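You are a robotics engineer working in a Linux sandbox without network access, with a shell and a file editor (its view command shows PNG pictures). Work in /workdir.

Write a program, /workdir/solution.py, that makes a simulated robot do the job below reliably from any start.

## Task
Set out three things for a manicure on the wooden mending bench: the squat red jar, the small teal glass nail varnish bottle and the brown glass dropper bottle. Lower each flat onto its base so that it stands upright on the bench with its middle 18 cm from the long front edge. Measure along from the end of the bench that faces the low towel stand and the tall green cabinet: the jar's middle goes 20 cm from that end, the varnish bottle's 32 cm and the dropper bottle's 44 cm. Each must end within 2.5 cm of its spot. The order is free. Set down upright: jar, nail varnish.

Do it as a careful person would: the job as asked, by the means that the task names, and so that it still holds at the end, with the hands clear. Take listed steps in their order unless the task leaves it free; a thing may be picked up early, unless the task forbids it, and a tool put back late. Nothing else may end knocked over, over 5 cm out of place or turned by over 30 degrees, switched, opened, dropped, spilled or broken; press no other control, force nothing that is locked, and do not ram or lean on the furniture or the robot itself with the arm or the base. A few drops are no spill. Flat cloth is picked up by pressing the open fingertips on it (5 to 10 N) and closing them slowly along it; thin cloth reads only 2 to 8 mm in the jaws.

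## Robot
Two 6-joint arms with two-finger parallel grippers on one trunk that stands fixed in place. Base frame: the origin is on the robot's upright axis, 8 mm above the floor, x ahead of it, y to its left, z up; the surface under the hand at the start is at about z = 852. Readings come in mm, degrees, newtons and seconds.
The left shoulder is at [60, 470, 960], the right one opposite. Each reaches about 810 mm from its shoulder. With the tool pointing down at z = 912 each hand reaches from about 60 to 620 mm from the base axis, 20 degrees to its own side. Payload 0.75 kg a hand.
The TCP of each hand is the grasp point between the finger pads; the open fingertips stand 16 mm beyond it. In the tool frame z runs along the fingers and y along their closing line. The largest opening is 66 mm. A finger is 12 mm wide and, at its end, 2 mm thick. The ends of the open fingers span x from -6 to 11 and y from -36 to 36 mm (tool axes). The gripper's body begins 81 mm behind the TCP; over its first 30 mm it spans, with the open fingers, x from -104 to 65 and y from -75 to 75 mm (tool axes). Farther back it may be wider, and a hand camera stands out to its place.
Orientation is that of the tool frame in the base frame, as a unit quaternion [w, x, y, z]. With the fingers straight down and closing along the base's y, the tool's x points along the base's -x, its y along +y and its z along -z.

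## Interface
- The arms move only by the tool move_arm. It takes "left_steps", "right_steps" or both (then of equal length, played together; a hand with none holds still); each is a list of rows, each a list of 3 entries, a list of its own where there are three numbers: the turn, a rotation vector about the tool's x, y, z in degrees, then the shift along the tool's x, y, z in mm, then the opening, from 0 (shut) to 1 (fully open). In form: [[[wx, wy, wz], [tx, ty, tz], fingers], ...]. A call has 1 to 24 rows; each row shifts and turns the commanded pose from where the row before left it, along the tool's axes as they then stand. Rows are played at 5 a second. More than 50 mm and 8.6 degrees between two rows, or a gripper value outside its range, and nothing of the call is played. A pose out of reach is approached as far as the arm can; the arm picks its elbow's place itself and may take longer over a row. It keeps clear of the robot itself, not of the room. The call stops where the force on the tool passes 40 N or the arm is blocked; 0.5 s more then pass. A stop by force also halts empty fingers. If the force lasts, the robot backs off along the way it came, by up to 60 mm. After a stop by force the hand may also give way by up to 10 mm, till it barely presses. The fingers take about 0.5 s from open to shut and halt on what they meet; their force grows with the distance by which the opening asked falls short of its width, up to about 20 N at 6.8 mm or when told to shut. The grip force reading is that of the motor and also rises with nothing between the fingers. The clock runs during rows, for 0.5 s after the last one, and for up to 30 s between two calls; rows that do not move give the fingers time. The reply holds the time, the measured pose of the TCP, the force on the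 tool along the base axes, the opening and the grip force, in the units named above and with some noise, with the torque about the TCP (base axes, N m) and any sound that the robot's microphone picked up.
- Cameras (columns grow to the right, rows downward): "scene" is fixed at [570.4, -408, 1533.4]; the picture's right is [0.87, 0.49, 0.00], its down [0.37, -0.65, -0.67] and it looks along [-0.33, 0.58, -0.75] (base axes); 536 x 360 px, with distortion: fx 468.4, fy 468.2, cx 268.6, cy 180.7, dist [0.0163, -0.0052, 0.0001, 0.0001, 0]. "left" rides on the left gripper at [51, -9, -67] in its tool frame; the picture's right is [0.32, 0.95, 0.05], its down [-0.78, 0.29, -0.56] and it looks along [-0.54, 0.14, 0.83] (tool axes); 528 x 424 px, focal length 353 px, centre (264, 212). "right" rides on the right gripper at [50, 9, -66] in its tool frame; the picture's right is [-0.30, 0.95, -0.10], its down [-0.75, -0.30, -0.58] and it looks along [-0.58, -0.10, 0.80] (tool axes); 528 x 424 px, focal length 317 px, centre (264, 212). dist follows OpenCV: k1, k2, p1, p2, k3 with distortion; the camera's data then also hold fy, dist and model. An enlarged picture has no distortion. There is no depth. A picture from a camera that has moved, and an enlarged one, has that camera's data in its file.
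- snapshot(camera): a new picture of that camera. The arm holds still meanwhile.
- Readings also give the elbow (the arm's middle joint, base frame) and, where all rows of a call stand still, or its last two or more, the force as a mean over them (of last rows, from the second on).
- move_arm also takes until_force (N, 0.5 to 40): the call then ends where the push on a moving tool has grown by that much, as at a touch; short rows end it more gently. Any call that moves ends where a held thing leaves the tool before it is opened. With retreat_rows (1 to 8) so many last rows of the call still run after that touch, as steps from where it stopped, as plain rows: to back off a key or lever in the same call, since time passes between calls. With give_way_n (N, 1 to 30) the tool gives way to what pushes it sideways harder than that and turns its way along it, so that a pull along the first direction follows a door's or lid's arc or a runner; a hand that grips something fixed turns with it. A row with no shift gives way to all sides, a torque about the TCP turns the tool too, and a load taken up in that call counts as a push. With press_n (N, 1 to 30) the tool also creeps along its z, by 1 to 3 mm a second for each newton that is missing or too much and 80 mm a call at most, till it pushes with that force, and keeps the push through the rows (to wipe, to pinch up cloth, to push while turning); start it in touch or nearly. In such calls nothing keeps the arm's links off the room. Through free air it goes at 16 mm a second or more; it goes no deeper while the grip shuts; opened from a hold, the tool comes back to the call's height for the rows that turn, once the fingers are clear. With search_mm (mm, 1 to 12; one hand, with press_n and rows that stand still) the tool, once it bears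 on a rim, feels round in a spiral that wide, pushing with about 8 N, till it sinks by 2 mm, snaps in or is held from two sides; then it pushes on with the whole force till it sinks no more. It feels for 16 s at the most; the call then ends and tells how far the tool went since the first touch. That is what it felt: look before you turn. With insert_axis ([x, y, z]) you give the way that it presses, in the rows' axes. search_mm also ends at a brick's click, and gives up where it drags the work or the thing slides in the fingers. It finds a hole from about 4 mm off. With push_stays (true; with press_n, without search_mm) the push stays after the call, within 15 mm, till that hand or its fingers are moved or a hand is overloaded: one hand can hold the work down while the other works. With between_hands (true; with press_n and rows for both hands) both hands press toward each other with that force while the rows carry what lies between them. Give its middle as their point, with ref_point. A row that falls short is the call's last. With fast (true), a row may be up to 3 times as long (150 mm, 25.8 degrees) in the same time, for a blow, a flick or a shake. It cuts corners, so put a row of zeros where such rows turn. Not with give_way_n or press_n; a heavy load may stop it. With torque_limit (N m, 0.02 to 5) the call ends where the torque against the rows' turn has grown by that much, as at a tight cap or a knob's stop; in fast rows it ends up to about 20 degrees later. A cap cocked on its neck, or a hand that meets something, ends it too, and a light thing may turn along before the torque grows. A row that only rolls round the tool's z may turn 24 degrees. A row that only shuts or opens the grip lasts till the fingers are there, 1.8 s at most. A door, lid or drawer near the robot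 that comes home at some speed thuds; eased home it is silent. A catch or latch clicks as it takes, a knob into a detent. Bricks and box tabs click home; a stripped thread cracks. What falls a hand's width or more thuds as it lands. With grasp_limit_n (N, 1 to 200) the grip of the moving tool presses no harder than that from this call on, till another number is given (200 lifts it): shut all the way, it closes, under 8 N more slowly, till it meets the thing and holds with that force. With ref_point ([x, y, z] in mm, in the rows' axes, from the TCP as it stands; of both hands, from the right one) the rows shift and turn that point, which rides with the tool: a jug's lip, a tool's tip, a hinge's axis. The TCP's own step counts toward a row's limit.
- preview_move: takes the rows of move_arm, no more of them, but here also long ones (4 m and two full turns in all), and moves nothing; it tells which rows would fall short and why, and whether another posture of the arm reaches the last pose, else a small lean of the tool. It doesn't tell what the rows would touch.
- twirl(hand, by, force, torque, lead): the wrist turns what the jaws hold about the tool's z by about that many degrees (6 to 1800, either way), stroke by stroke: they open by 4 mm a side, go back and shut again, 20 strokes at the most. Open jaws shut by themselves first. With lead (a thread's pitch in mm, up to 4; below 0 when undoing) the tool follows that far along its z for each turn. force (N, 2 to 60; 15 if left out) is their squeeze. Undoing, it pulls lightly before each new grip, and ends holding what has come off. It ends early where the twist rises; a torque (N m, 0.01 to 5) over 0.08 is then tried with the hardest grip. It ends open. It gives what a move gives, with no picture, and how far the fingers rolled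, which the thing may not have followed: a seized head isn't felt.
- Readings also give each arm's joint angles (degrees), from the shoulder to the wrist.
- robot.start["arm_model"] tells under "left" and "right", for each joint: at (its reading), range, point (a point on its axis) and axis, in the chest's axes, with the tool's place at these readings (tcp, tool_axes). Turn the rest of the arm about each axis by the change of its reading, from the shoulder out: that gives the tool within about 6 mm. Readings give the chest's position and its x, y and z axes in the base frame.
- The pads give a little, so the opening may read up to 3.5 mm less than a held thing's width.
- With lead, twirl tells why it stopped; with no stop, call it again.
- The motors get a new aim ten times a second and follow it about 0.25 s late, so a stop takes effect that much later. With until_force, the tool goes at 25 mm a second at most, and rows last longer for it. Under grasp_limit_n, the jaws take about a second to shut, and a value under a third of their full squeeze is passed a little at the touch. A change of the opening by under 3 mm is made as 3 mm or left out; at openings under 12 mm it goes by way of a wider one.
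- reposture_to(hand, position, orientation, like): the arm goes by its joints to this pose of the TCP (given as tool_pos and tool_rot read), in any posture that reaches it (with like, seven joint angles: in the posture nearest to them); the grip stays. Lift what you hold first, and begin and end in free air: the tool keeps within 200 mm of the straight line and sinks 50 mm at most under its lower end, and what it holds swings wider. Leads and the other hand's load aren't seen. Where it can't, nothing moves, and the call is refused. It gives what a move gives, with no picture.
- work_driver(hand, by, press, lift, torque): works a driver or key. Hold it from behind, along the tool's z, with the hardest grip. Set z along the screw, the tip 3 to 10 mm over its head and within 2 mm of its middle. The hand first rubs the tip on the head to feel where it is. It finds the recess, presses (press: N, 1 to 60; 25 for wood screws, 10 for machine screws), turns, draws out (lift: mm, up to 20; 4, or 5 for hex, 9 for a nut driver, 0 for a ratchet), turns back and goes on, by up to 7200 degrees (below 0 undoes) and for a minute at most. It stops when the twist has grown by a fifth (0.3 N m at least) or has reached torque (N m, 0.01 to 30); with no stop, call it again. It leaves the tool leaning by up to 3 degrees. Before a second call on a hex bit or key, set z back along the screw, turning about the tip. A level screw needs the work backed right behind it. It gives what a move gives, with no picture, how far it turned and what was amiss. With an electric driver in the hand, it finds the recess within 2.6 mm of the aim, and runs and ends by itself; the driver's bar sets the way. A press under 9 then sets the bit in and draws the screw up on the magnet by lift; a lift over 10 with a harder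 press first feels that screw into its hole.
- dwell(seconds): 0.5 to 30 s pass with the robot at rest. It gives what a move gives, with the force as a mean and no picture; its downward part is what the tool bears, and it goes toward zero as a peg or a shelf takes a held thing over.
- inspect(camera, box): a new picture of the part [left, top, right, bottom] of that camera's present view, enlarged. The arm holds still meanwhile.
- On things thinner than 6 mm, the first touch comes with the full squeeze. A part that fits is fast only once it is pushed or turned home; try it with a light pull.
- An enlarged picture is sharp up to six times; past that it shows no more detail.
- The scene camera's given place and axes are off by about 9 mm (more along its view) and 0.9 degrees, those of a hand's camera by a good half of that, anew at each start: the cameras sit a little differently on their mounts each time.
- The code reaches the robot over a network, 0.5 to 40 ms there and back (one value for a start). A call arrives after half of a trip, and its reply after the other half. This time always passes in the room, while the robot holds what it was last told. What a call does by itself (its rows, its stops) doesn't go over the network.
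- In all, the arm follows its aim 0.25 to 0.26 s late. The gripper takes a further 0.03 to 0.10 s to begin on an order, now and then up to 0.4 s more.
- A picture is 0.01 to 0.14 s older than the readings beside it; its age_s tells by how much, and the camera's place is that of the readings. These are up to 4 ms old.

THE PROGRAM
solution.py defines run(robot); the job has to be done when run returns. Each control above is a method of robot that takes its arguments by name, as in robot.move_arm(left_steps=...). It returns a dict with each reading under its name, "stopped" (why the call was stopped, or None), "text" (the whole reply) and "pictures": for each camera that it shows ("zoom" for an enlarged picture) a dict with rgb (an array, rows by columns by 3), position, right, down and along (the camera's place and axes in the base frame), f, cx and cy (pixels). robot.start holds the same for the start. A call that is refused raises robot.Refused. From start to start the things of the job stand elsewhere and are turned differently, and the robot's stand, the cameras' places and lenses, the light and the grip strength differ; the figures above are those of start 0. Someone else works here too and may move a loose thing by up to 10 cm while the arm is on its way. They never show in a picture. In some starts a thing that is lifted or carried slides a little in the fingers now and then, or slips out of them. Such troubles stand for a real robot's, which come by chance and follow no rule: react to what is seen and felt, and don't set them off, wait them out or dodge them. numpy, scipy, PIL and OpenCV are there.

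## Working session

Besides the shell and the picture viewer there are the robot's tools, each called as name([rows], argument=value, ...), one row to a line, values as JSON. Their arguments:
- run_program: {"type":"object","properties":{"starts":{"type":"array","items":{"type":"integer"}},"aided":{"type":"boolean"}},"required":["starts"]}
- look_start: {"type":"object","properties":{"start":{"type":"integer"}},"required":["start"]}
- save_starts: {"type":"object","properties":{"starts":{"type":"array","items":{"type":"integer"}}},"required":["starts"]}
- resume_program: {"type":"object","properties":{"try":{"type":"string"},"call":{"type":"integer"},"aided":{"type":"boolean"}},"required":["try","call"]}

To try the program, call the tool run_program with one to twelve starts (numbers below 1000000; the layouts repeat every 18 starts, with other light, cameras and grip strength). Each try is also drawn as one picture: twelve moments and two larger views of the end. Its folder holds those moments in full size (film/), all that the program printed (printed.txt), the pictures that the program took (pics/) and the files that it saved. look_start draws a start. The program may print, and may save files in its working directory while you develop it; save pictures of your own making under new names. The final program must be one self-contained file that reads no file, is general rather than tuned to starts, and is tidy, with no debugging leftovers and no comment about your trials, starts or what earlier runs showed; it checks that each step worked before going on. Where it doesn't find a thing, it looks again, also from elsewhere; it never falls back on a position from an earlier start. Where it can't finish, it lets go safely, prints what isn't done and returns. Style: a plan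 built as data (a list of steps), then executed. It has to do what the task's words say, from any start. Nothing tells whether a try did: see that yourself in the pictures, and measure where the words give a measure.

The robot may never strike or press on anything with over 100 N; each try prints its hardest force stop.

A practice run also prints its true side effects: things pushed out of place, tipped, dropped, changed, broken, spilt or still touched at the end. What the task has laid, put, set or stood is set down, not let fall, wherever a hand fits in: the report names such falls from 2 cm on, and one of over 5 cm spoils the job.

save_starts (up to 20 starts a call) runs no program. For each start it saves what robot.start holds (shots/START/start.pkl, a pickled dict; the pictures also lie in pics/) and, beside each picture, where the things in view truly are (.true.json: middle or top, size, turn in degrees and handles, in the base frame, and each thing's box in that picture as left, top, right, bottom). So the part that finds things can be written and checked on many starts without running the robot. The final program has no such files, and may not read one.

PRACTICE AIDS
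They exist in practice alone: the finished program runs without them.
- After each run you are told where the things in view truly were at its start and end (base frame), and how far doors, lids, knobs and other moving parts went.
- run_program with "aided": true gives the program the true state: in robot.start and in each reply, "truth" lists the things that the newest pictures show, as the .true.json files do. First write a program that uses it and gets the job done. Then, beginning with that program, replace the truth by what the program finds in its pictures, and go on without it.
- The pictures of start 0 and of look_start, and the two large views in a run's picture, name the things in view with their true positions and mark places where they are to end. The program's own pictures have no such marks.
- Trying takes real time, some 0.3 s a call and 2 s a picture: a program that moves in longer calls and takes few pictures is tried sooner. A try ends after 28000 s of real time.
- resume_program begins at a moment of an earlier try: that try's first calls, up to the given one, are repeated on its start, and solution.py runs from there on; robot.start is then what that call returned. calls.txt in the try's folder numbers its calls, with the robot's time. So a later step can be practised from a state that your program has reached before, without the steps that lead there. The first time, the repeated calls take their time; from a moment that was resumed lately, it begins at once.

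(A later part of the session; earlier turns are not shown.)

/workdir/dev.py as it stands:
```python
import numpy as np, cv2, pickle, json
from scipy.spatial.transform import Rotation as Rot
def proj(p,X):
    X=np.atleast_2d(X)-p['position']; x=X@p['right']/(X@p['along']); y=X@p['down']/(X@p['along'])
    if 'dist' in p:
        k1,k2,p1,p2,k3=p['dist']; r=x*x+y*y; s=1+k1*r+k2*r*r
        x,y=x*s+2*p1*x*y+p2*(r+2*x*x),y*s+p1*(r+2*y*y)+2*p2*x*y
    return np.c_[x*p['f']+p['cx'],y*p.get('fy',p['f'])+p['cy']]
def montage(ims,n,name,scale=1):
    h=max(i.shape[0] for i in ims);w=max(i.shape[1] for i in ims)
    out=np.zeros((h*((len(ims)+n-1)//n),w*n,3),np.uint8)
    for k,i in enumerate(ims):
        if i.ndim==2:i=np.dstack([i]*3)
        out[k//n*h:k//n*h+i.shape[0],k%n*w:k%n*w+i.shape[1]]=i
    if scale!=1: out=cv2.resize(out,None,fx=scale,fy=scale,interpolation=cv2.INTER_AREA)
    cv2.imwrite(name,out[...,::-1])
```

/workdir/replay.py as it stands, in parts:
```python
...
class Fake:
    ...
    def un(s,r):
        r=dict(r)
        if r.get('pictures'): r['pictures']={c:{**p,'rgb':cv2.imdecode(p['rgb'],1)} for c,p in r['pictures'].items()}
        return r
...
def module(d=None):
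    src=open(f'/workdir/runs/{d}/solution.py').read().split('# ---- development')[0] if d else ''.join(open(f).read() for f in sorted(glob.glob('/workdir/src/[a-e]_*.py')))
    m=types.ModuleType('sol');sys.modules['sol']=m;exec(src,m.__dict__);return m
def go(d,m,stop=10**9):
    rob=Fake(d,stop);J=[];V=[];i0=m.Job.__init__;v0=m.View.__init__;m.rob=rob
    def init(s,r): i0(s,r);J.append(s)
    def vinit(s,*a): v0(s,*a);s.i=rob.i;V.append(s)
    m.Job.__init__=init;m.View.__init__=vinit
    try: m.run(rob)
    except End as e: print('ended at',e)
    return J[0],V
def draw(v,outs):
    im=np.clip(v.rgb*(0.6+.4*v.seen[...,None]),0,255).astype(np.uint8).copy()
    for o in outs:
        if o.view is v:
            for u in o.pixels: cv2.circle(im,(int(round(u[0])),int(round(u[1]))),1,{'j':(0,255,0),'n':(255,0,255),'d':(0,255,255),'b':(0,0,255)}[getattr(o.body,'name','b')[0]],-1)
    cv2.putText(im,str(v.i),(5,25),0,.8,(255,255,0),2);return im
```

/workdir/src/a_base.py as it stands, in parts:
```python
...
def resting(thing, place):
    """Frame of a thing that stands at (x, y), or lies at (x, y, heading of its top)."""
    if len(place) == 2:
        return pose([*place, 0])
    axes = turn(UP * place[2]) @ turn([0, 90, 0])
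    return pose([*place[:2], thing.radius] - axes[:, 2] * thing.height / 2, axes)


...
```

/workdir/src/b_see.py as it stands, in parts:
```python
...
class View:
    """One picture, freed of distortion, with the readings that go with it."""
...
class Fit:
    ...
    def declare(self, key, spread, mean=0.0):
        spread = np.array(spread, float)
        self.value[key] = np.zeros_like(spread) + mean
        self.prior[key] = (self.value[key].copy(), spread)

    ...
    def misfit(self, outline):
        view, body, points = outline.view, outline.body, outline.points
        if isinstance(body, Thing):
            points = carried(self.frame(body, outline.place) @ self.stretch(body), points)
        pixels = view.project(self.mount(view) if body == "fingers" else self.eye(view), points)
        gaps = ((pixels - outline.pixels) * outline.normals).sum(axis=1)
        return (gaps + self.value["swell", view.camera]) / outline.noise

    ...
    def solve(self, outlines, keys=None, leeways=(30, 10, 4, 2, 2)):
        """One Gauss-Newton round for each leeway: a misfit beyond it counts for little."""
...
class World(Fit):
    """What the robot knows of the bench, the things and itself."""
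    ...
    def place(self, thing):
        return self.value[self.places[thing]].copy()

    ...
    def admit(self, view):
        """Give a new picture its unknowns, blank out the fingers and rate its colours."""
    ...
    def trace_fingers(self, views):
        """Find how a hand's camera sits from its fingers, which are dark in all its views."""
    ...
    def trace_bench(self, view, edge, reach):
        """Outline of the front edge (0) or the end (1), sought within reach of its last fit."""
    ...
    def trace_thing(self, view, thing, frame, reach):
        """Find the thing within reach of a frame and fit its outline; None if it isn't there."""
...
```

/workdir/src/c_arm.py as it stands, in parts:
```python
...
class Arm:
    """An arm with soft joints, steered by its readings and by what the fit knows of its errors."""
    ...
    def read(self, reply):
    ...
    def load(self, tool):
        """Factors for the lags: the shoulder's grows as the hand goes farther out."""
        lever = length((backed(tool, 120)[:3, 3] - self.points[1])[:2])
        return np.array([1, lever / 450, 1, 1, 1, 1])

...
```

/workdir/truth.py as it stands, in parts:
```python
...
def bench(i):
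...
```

View /workdir/pics/a.png

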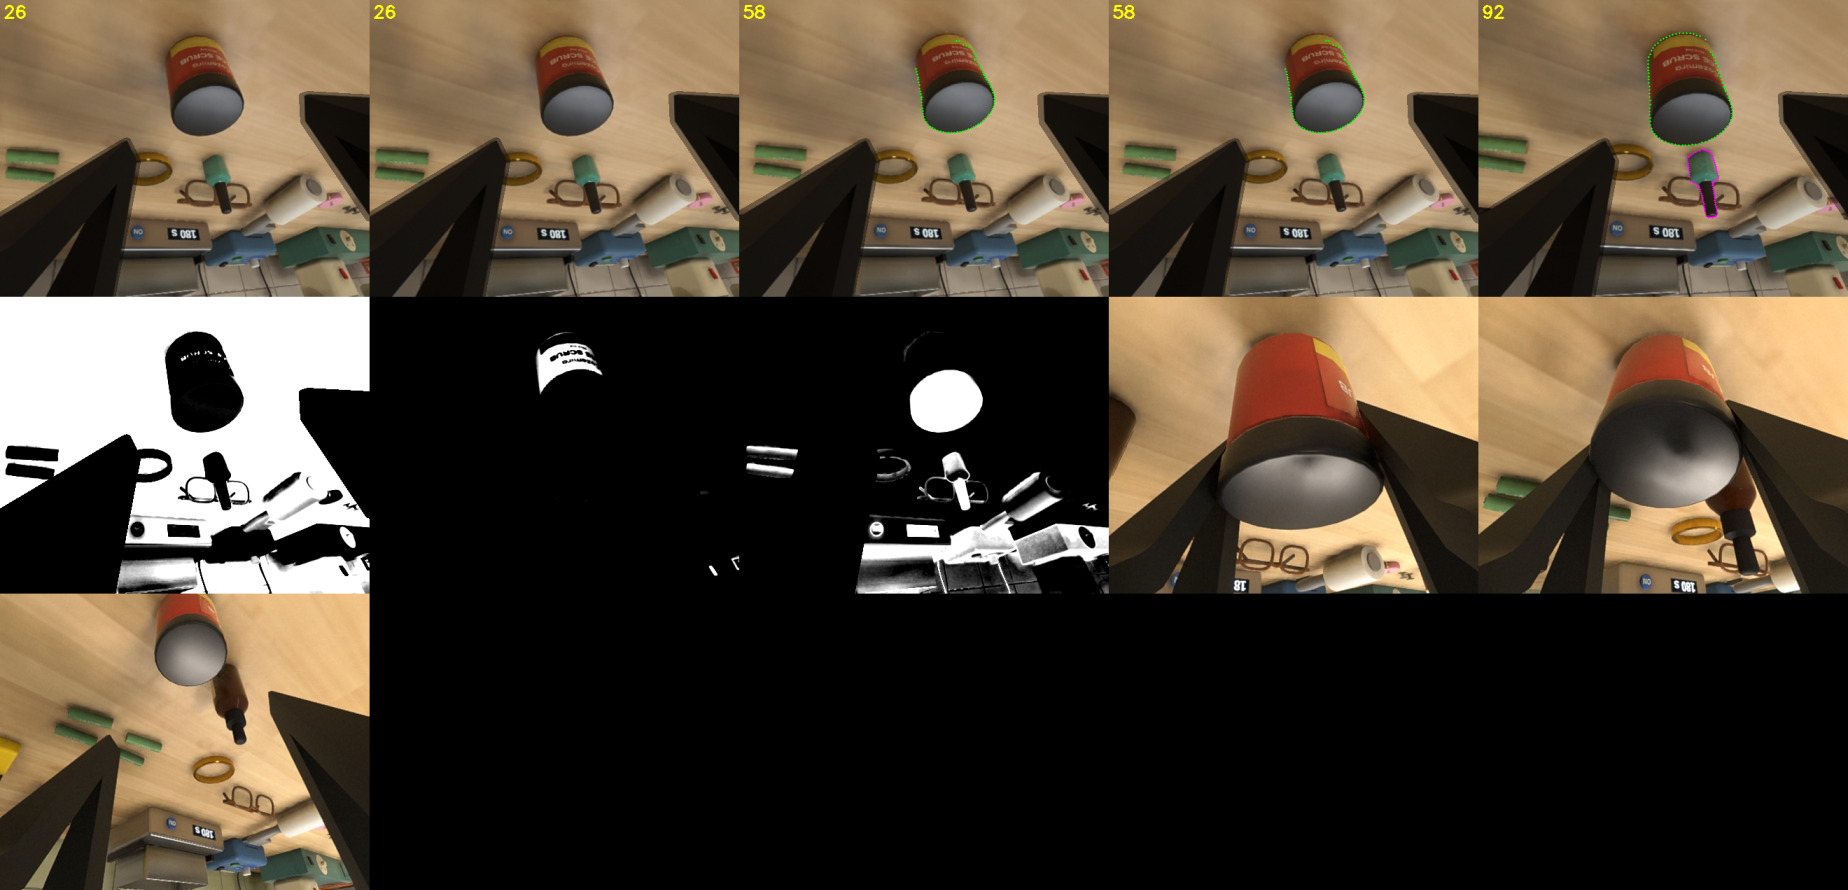

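```bash
cd /workdir && cat > t7.py <<'E'
# per-view arm error with the true bench and places
from replay import *
import pickle
m=module();TN=dict(zip(m.THINGS,TR.NAMES.values()));OUT={}
for d in sys.argv[2:]:
    st=int(d.split('start')[1]);rob=Fake(d);L=rob.L;W=m.World();A={h:m.Arm(rob,W,h) for h in m.HANDS};c,yaw,z=TR.bench(st);W.declare('bench',[1,1,.5,.1],[*c,z,yaw]);V=[];g={};T={};ready=False;keep=[]
    def do(v):
        W.admit(v);outs=[o for e in(0,1) if (o:=W.trace_bench(v,e,60))]
        for th in m.THINGS:
            t=v.T.get(TN[th])
            if not t: continue
            p=ana.inb(st,t['centre'])[:2];s=W.trace_thing(v,th,m.resting(th,p),45)
            if s and s.score>.45:
                key=('place',th.name,*p);W.declare(key,[.5,.5],p);s.outline.place=key;s.outline.slopes={};outs.append(s.outline)
        v.n=len(outs);W.outlines+=outs;v.rgb=v.light=v.seen=v.likeness=None;keep.append(v)
    for i,(name,kw,r,w) in enumerate(L[1:],1):
        if name!='snapshot':
            h=kw.get('hand') or list(kw)[0][:-6];A[h].read({**r,'stopped':None})
            if name=='move_arm': g[h]=kw[h+'_steps'][-1][2]
            if 0 in g.values(): T={}
        elif 0 not in g.values():
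            cam=kw['camera'];v=m.View(cam,rob.un(r)['pictures'][cam],A.get(cam));v.i=i;T={**T,**{t['name']:t for t in r['truth']}};v.T=T;v.q=A[cam].angles if cam in A else None;V.append(v)
            if cam=='scene' and not ready:
                ready=True;[W.trace_fingers([v for v in V if v.camera==h]) for h in m.HANDS]
                for o in W.outlines: o.view.rgb=o.view.light=o.view.seen=None
            if ready: [do(v) for v in V];V=[]
    for h in m.HANDS: W.declare(('joints',h),[1e-3]*6);W.declare(('offset',h),[8,8,8,1e-3,1e-3,1e-3])
    for v in keep:
        if v.tool is not None: W.declare(('play',v),[6,6,6,4,4,4])
    W.solve(W.outlines,None,(300,100,30,10,4,2,2))
    OUT[d]=[dict(i=v.i,h=v.camera,n=v.n,q=v.q,tool=v.tool,J=v.jacobian,e=W.value['play',v]+W.value['offset',v.camera]) for v in keep if v.tool is not None]
pickle.dump(OUT,open(sys.argv[1],'wb'))
E
python t7.py e1.pkl 009_start17 009_start6 009_start14 009_start15 & python t7.py e2.pkl 008_start9 008_start7 009_start11 008_start5; wait; cat > t8.py <<'E'
import pickle,numpy as np,sys
np.set_printoptions(precision=1,suppress=True,linewidth=190)
O={**pickle.load(open('e1.pkl','rb')),**pickle.load(open('e2.pkl','rb'))}
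for d,h in (('009_start17','right'),('009_start17','left'),('009_start6','right')):
    last=None;print(d,h)
    for v in O[d]:
        if v['h']==h and v['n']>=3 and (last is None or abs(v['q']-last).max()>12) and (v['i']<30 or v['tool'][2,3]<1100):
            last=v['q'];R=v['tool'][:3,:3]
            print(v['i'],v['n'],'lean',round(np.degrees(np.arctan2(-R[2,0],-R[2,2]))),'q',v['q'].round(),'pos',v['e'][:3]@R,'rot(tool)',v['e'][3:]@R,'wrist',np.linalg.solve(v['J'][3:,3:],v['e'][3:]))
E
python t8.py
```

```text
009_start17 right
10 3 lean -11 q [ 35.  12.  59.  11. 105. 118.] pos [-1.9  3.4 -5.9] rot(tool) [-2.2  0.   1.5] wrist [-1.  -1.9  1.2]
12 3 lean -7 q [ 52.  10.  60.   5. 115.  50.] pos [-0.   5.7 -0. ] rot(tool) [ 0.5 -2.3  1.6] wrist [-2.3 -1.1  0.6]
14 3 lean -14 q [ 38.   5.  70.  -4. 118. -18.] pos [-0.8 -1.  -1.6] rot(tool) [ 1.9 -0.7  1.7] wrist [-1.8 -1.3  0.8]
16 3 lean 0 q [ 29.  12.  54.  -0. 115. -65.] pos [ 1.5 -1.9 -0.5] rot(tool) [1.7 0.8 1.8] wrist [-1.6 -1.2  1.1]
18 4 lean 0 q [  9.  -2.  71.  -0. 113. -83.] pos [ 5.1 -3.3 -1.4] rot(tool) [1.2 1.4 1.5] wrist [-1.7 -1.   0.9]
009_start17 left
6 4 lean -3 q [ 40.  14.  52.  -2. 116. -51.] pos [ 3.4  1.8 -4.9] rot(tool) [ 1.6 -0.5  0.4] wrist [1.6 0.9 0.3]
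8 5 lean 0 q [  8.  -2.  71.  -0. 113. -82.] pos [ 0.3  2.9 -4.5] rot(tool) [ 1.  -1.3  0.3] wrist [1.6 0.9 0.3]
219 4 lean 25 q [ 74.  30.  57. -12.  71.  26.] pos [ 1.3  4.7 -1.4] rot(tool) [ 0.9  1.6 -1.1] wrist [1.6 1.  0.6]
009_start6 right
14 5 lean -13 q [ 38.   5.  69.  -4. 119. -18.] pos [ 3.7 -0.2 -0.1] rot(tool) [ 1.7  1.2 -1.8] wrist [-2.2  0.6 -2.9]
16 4 lean -1 q [ 29.  12.  54.   0. 116. -66.] pos [ 3.8  0.3 -1.1] rot(tool) [-0.5  1.6 -1.9] wrist [-1.4  1.1 -2.5]
18 4 lean 0 q [  9.  -2.  71.   0. 113. -83.] pos [ 3.7  0.7 -2.5] rot(tool) [-0.8  1.3 -2.1] wrist [-1.3  1.  -2.6]
69 3 lean 37 q [  5.  -3. 107.  38.  70. -89.] pos [1.2 1.2 0.7] rot(tool) [-1.4  1.3 -2.8] wrist [-1.4  1.4 -2.4]
78 3 lean 26 q [ 27.   4.  96.  23.  67. -62.] pos [ 0.4  3.2 18. ] rot(tool) [ 1.5 -0.4 -4.6] wrist [-0.4 -1.5 -4.4]
```

```bash
cd /workdir && cat > sv.py <<'E'
from replay import *
d=sys.argv[1];st=int(d.split('start')[1]);m=module(d if len(sys.argv)<4 else None);J,V=go(d,m,int(sys.argv[2]));W=J.world
c,yaw,z=TR.bench(st);print(W.value['bench']-[*c,z,yaw],[W.place(t) for t in W.places],[W.value['size',t]*100 for t in m.THINGS])
print({k:v for k,v in W.value.items() if k[0] in('mount','joints','offset')})
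for v in V: print(v.i,v.camera,[(getattr(o.body,'name',o.body)[:3],float(np.median(abs(W.misfit(o))).round(1))) for o in W.outlines if o.view is v],W.value.get(('play',v)))
montage([draw(v,W.outlines) for v in V[-10:]],5,'pics/a.png',.7)
E
python sv.py 009_start17 21; sed -i "s/v\['n'\]>=3/v['n']>=2/" t8.py; python t8.py
```

```text
ended at 21
[ -3.9 -41.6   1.1   0. ] [array([175.9, 389.4]), array([303.5, 499.5]), array([ 55.1, 257.1])] [array([0.1, 0.2]), array([6.7, 3.6]), array([2.3, 1.7])]
{('mount', 'scene'): array([  1.9,  13.9, -21.7,  -3.4,  -0.2,  -1.2]), ('mount', 'left'): array([-6.4,  0.6,  4.5,  0.4,  0. , -0.1]), ('joints', 'left'): array([-0.1, -0.1, -1.5,  0.8, -0.6, -0.4]), ('offset', 'left'): array([-0.6, -7. , 13. ,  0.4,  2.9,  0.4]), ('mount', 'right'): array([-1.8, -0.7,  0.7,  0.4,  0.5,  0.1]), ('joints', 'right'): array([-2.5, -3.8, -0.1,  0.9,  0.4,  0. ]), ('offset', 'right'): array([-0.8, -2.6, -4.8, -4.8, -1.4,  0.6])}
4 left [('ben', 0.4), ('nai', 0.4)] [-0.3 -1.2 -0.3 -0.4  0.2 -0.1]
6 left [('ben', 0.4), ('ben', 0.2), ('jar', 0.7), ('dro', 1.0)] [ 0.8 -0.7  1.1  1.  -0.2  0.1]
8 left [('ben', 0.6), ('ben', 0.1), ('jar', 1.1), ('nai', 0.7), ('dro', 0.8)] [-0.5  1.3  0.4 -0.6  0.1  0. ]
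10 right [('ben', 0.5), ('ben', 0.3), ('dro', 1.9)] [ 3.9  0.5 -0.4  0.2  0.7  0.2]
12 right [('ben', 0.2), ('ben', 0.2), ('dro', 0.6)] [-3.1  0.8 -1.4  0.6  0.4  0.2]
14 right [('ben', 1.2), ('ben', 1.2), ('jar', 1.1)] [ 2.3 -4.   3.6 -0.4  0.5  0.3]
16 right [('jar', 0.9), ('nai', 0.6), ('dro', 0.5)] [-0.  -0.9  0.  -0.2  0.6 -0.9]
18 right [('nai', 0.9)] [-3.1  3.3 -2.3 -0.5 -2.2  0.2]
19 scene [('ben', 1.7), ('ben', 1.9), ('jar', 1.3), ('nai', 1.0), ('dro', 1.7)] None
009_start17 right
10 3 lean -11 q [ 35.  12.  59.  11. 105. 118.] pos [-1.9  3.4 -5.9] rot(tool) [-2.2  0.   1.5] wrist [-1.  -1.9  1.2]
12 3 lean -7 q [ 52.  10.  60.   5. 115.  50.] pos [-0.   5.7 -0. ] rot(tool) [ 0.5 -2.3  1.6] wrist [-2.3 -1.1  0.6]
14 3 lean -14 q [ 38.   5.  70.  -4. 118. -18.] pos [-0.8 -1.  -1.6] rot(tool) [ 1.9 -0.7  1.7] wrist [-1.8 -1.3  0.8]
16 3 lean 0 q [ 29.  12.  54.  -0. 115. -65.] pos [ 1.5 -1.9 -0.5] rot(tool) [1.7 0.8 1.8] wrist [-1.6 -1.2  1.1]
18 4 lean 0 q [  9.  -2.  71.  -0. 113. -83.] pos [ 5.1 -3.3 -1.4] rot(tool) [1.2 1.4 1.5] wrist [-1.7 -1.   0.9]
26 2 lean 22 q [55. 22. 75. -0. 61. 13.] pos [-3.2  3.  -1. ] rot(tool) [ 1.1 -1.6  0.1] wrist [-1.6 -1.3  0.9]
125 2 lean 36 q [ 43.  23.  73.  22.  55. -37.] pos [-1.4  0.6 -1.2] rot(tool) [1.7 0.  0.2] wrist [-1.7 -1.   1.2]
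130 2 lean 36 q [ 46.  37.  65.  22.  48. -35.] pos [-1.3  1.  -0.7] rot(tool) [ 1.5 -0.2 -0. ] wrist [-1.5 -1.   0.9]
161 2 lean 37 q [ 22.  -6. 112.  36.  54. -65.] pos [ 1.5 -0.7 -1.3] rot(tool) [1.5 1.  0.3] wrist [-1.9 -0.9  1.4]
009_start17 left
4 2 lean -7 q [ 52.  12.  56.   5. 117.  44.] pos [-0.3  3.5 -2.9] rot(tool) [1.  1.8 0.5] wrist [2.2 0.6 0.5]
6 4 lean -3 q [ 40.  14.  52.  -2. 116. -51.] pos [ 3.4  1.8 -4.9] rot(tool) [ 1.6 -0.5  0.4] wrist [1.6 0.9 0.3]
8 5 lean 0 q [  8.  -2.  71.  -0. 113. -82.] pos [ 0.3  2.9 -4.5] rot(tool) [ 1.  -1.3  0.3] wrist [1.6 0.9 0.3]
219 4 lean 25 q [ 74.  30.  57. -12.  71.  26.] pos [ 1.3  4.7 -1.4] rot(tool) [ 0.9  1.6 -1.1] wrist [1.6 1.  0.6]
228 2 lean 26 q [ 72.  44.  54. -12.  58.  26.] pos [-0.7  5.7 -1.3] rot(tool) [ 1.4  1.9 -0.5] wrist [ 2.5  1.1 -0.8]
009_start6 right
10 2 lean -11 q [ 35.  12.  59.  11. 105. 118.] pos [-2.4 -0.7  2. ] rot(tool) [ 0.8 -2.4 -2.2] wrist [-1.8  1.8 -2.7]
12 2 lean -7 q [ 52.  10.  60.   5. 115.  50.] pos [ 1.8 -2.2  2.2] rot(tool) [ 2.8 -1.1 -2.5] wrist [-2.9  1.4 -3.8]
14 5 lean -13 q [ 38.   5.  69.  -4. 119. -18.] pos [ 3.7 -0.2 -0.1] rot(tool) [ 1.7  1.2 -1.8] wrist [-2.2  0.6 -2.9]
16 4 lean -1 q [ 29.  12.  54.   0. 116. -66.] pos [ 3.8  0.3 -1.1] rot(tool) [-0.5  1.6 -1.9] wrist [-1.4  1.1 -2.5]
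18 4 lean 0 q [  9.  -2.  71.   0. 113. -83.] pos [ 3.7  0.7 -2.5] rot(tool) [-0.8  1.3 -2.1] wrist [-1.3  1.  -2.6]
26 2 lean 38 q [ 37.  30.  60.  29.  64. -52.] pos [4.1 1.5 3.2] rot(tool) [-0.1  1.7 -2.8] wrist [-1.5  1.1 -2.2]
69 3 lean 37 q [  5.  -3. 107.  38.  70. -89.] pos [1.2 1.2 0.7] rot(tool) [-1.4  1.3 -2.8] wrist [-1.4  1.4 -2.4]
78 3 lean 26 q [ 27.   4.  96.  23.  67. -62.] pos [ 0.4  3.2 18. ] rot(tool) [ 1.5 -0.4 -4.6] wrist [-0.4 -1.5 -4.4]
85 2 lean 26 q [ 32.  13. 102.  26.  52. -63.] pos [2.8 0.8 1.2] rot(tool) [-0.6  1.4 -3.3] wrist [-1.3  1.1 -2.5]
113 2 lean 27 q [ 42.  28.  60.  18.  72. -42.] pos [ 3.  -0.4  5.9] rot(tool) [ 0.2  1.4 -3.2] wrist [-1.1  0.9 -2.9]
```

View /workdir/pics/a.png

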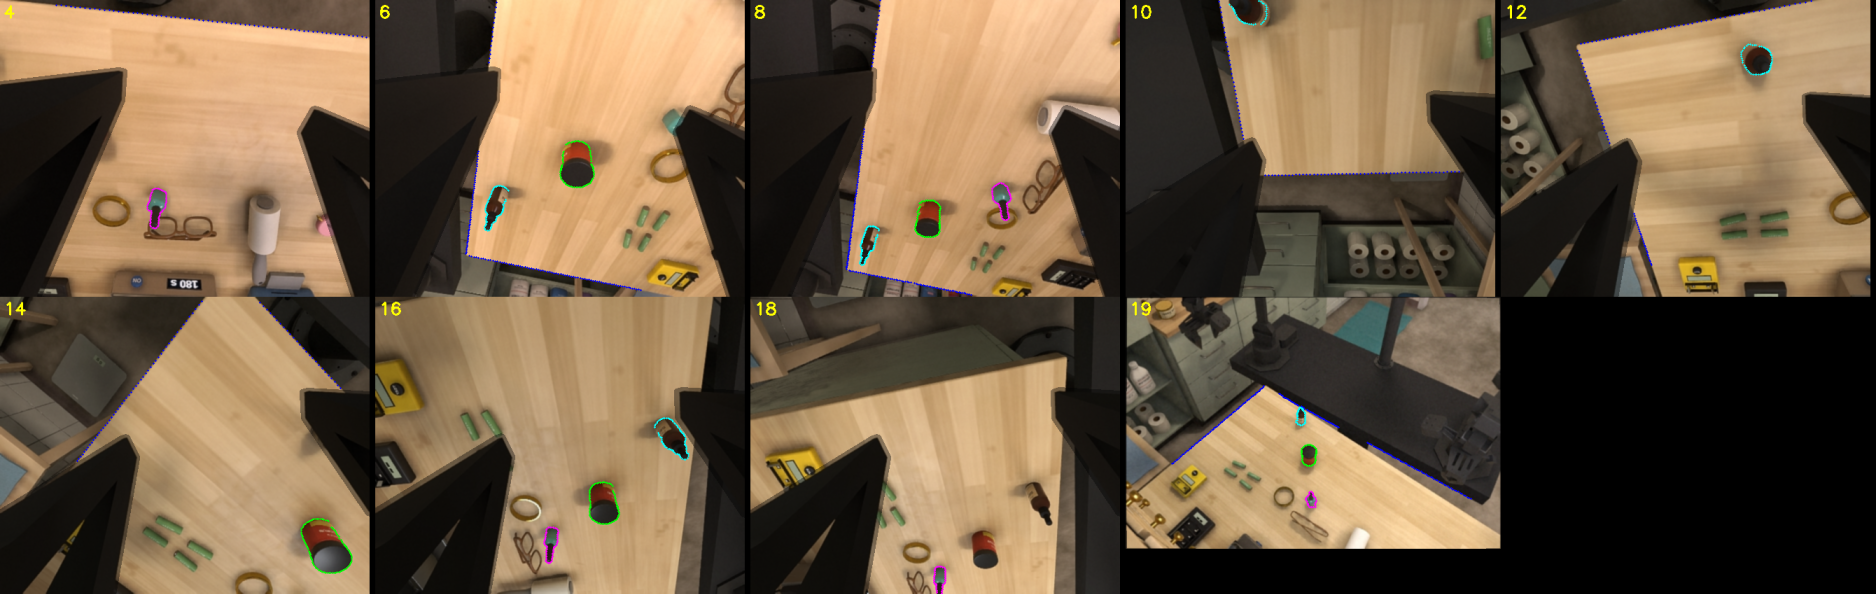

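```bash
cd /workdir && python - <<'E'
from replay import *
d='009_start17';m=module(d);c,yaw,z=TR.bench(17);B=[]
def refine(s):
    s.solve(s.outlines);print('refine',s.value['bench']-[*c,z,yaw],' '.join(f"{o.view.i}{getattr(o.body,'name',o.body)[0]}:{np.median(abs(s.misfit(o))):.1f}" for o in s.outlines))
    B.extend(o for o in s.outlines if np.median(abs(s.misfit(o))) >= 2.5)
    s.outlines=[o for o in s.outlines if o not in B]
m.World.refine=refine;J,V=go(d,m,21);W=J.world
montage([draw(o.view,[o]) for o in B],4,'pics/a.png',.7)
for k in range(2): W.refine()
for o in W.outlines:o.slopes={}
W.refine()
E
```

```text
refine [  6.3 -17.6  14.6   1.8] 4f:0.2 10f:0.3 4b:0.2 6b:0.1 8b:0.1 10b:0.4 12b:0.1 14b:0.4 16b:0.1 18b:0.1 19b:0.6 6b:0.1 8b:0.2 10b:0.1 12b:0.1 14b:0.2 19b:2.4
refine [  4.2 -14.4  16.2   1.6] 4f:0.2 10f:0.2 4b:0.2 6b:0.1 8b:0.1 10b:0.2 12b:0.1 14b:0.3 18b:0.2 19b:0.6 6b:0.1 8b:0.1 10b:0.1 12b:0.1 14b:0.2 19b:2.4
refine [ -3.9 -41.6   1.1   0. ] 4f:0.3 10f:0.4 4b:0.4 6b:0.4 8b:0.6 10b:0.5 12b:0.2 14b:1.2 18b:9.9 19b:1.7 6b:0.2 8b:0.1 10b:0.3 12b:0.2 14b:1.2 19b:1.9 6j:0.7 8j:1.1 14j:1.1 16j:0.9 18j:3.3 19j:1.3 4n:0.4 8n:0.7 16n:0.6 18n:0.9 19n:1.0 6d:1.0 8d:0.8 10d:1.9 12d:0.6 16d:0.5 18d:9.1 19d:1.7
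ended at 21
refine [  3.2 -13.2   1.9  -0.2] 4f:0.3 10f:0.3 4b:0.2 6b:0.2 8b:0.2 10b:0.2 12b:0.1 14b:0.4 19b:3.9 6b:0.1 8b:0.2 10b:0.1 12b:0.1 14b:0.2 19b:1.7 6j:0.7 8j:0.7 14j:0.5 16j:0.4 19j:1.6 4n:0.4 8n:0.6 16n:0.4 18n:0.3 19n:0.9 6d:0.6 8d:0.5 10d:0.8 12d:0.7 16d:0.4 19d:1.9
refine [ 4.3 -0.1 -0.9  0.2] 4f:0.4 10f:0.3 4b:0.2 6b:0.1 8b:0.1 10b:0.2 12b:0.2 14b:0.2 6b:0.1 8b:0.1 10b:0.1 12b:0.2 14b:0.2 19b:0.1 6j:0.4 8j:0.3 14j:0.5 16j:0.4 19j:0.3 4n:0.3 8n:0.3 16n:0.4 18n:0.3 19n:0.4 6d:0.4 8d:0.4 10d:0.8 12d:0.7 16d:0.5 19d:0.6
refine [ 4.2 -0.  -0.6  0.2] 4f:0.4 10f:0.3 4b:0.2 6b:0.1 8b:0.1 10b:0.2 12b:0.2 14b:0.2 6b:0.1 8b:0.1 10b:0.1 12b:0.2 14b:0.2 19b:0.1 6j:0.4 8j:0.3 14j:0.5 16j:0.4 19j:0.3 4n:0.3 8n:0.3 16n:0.4 18n:0.3 19n:0.4 6d:0.4 8d:0.4 10d:0.9 12d:0.7 16d:0.5 19d:0.6
```

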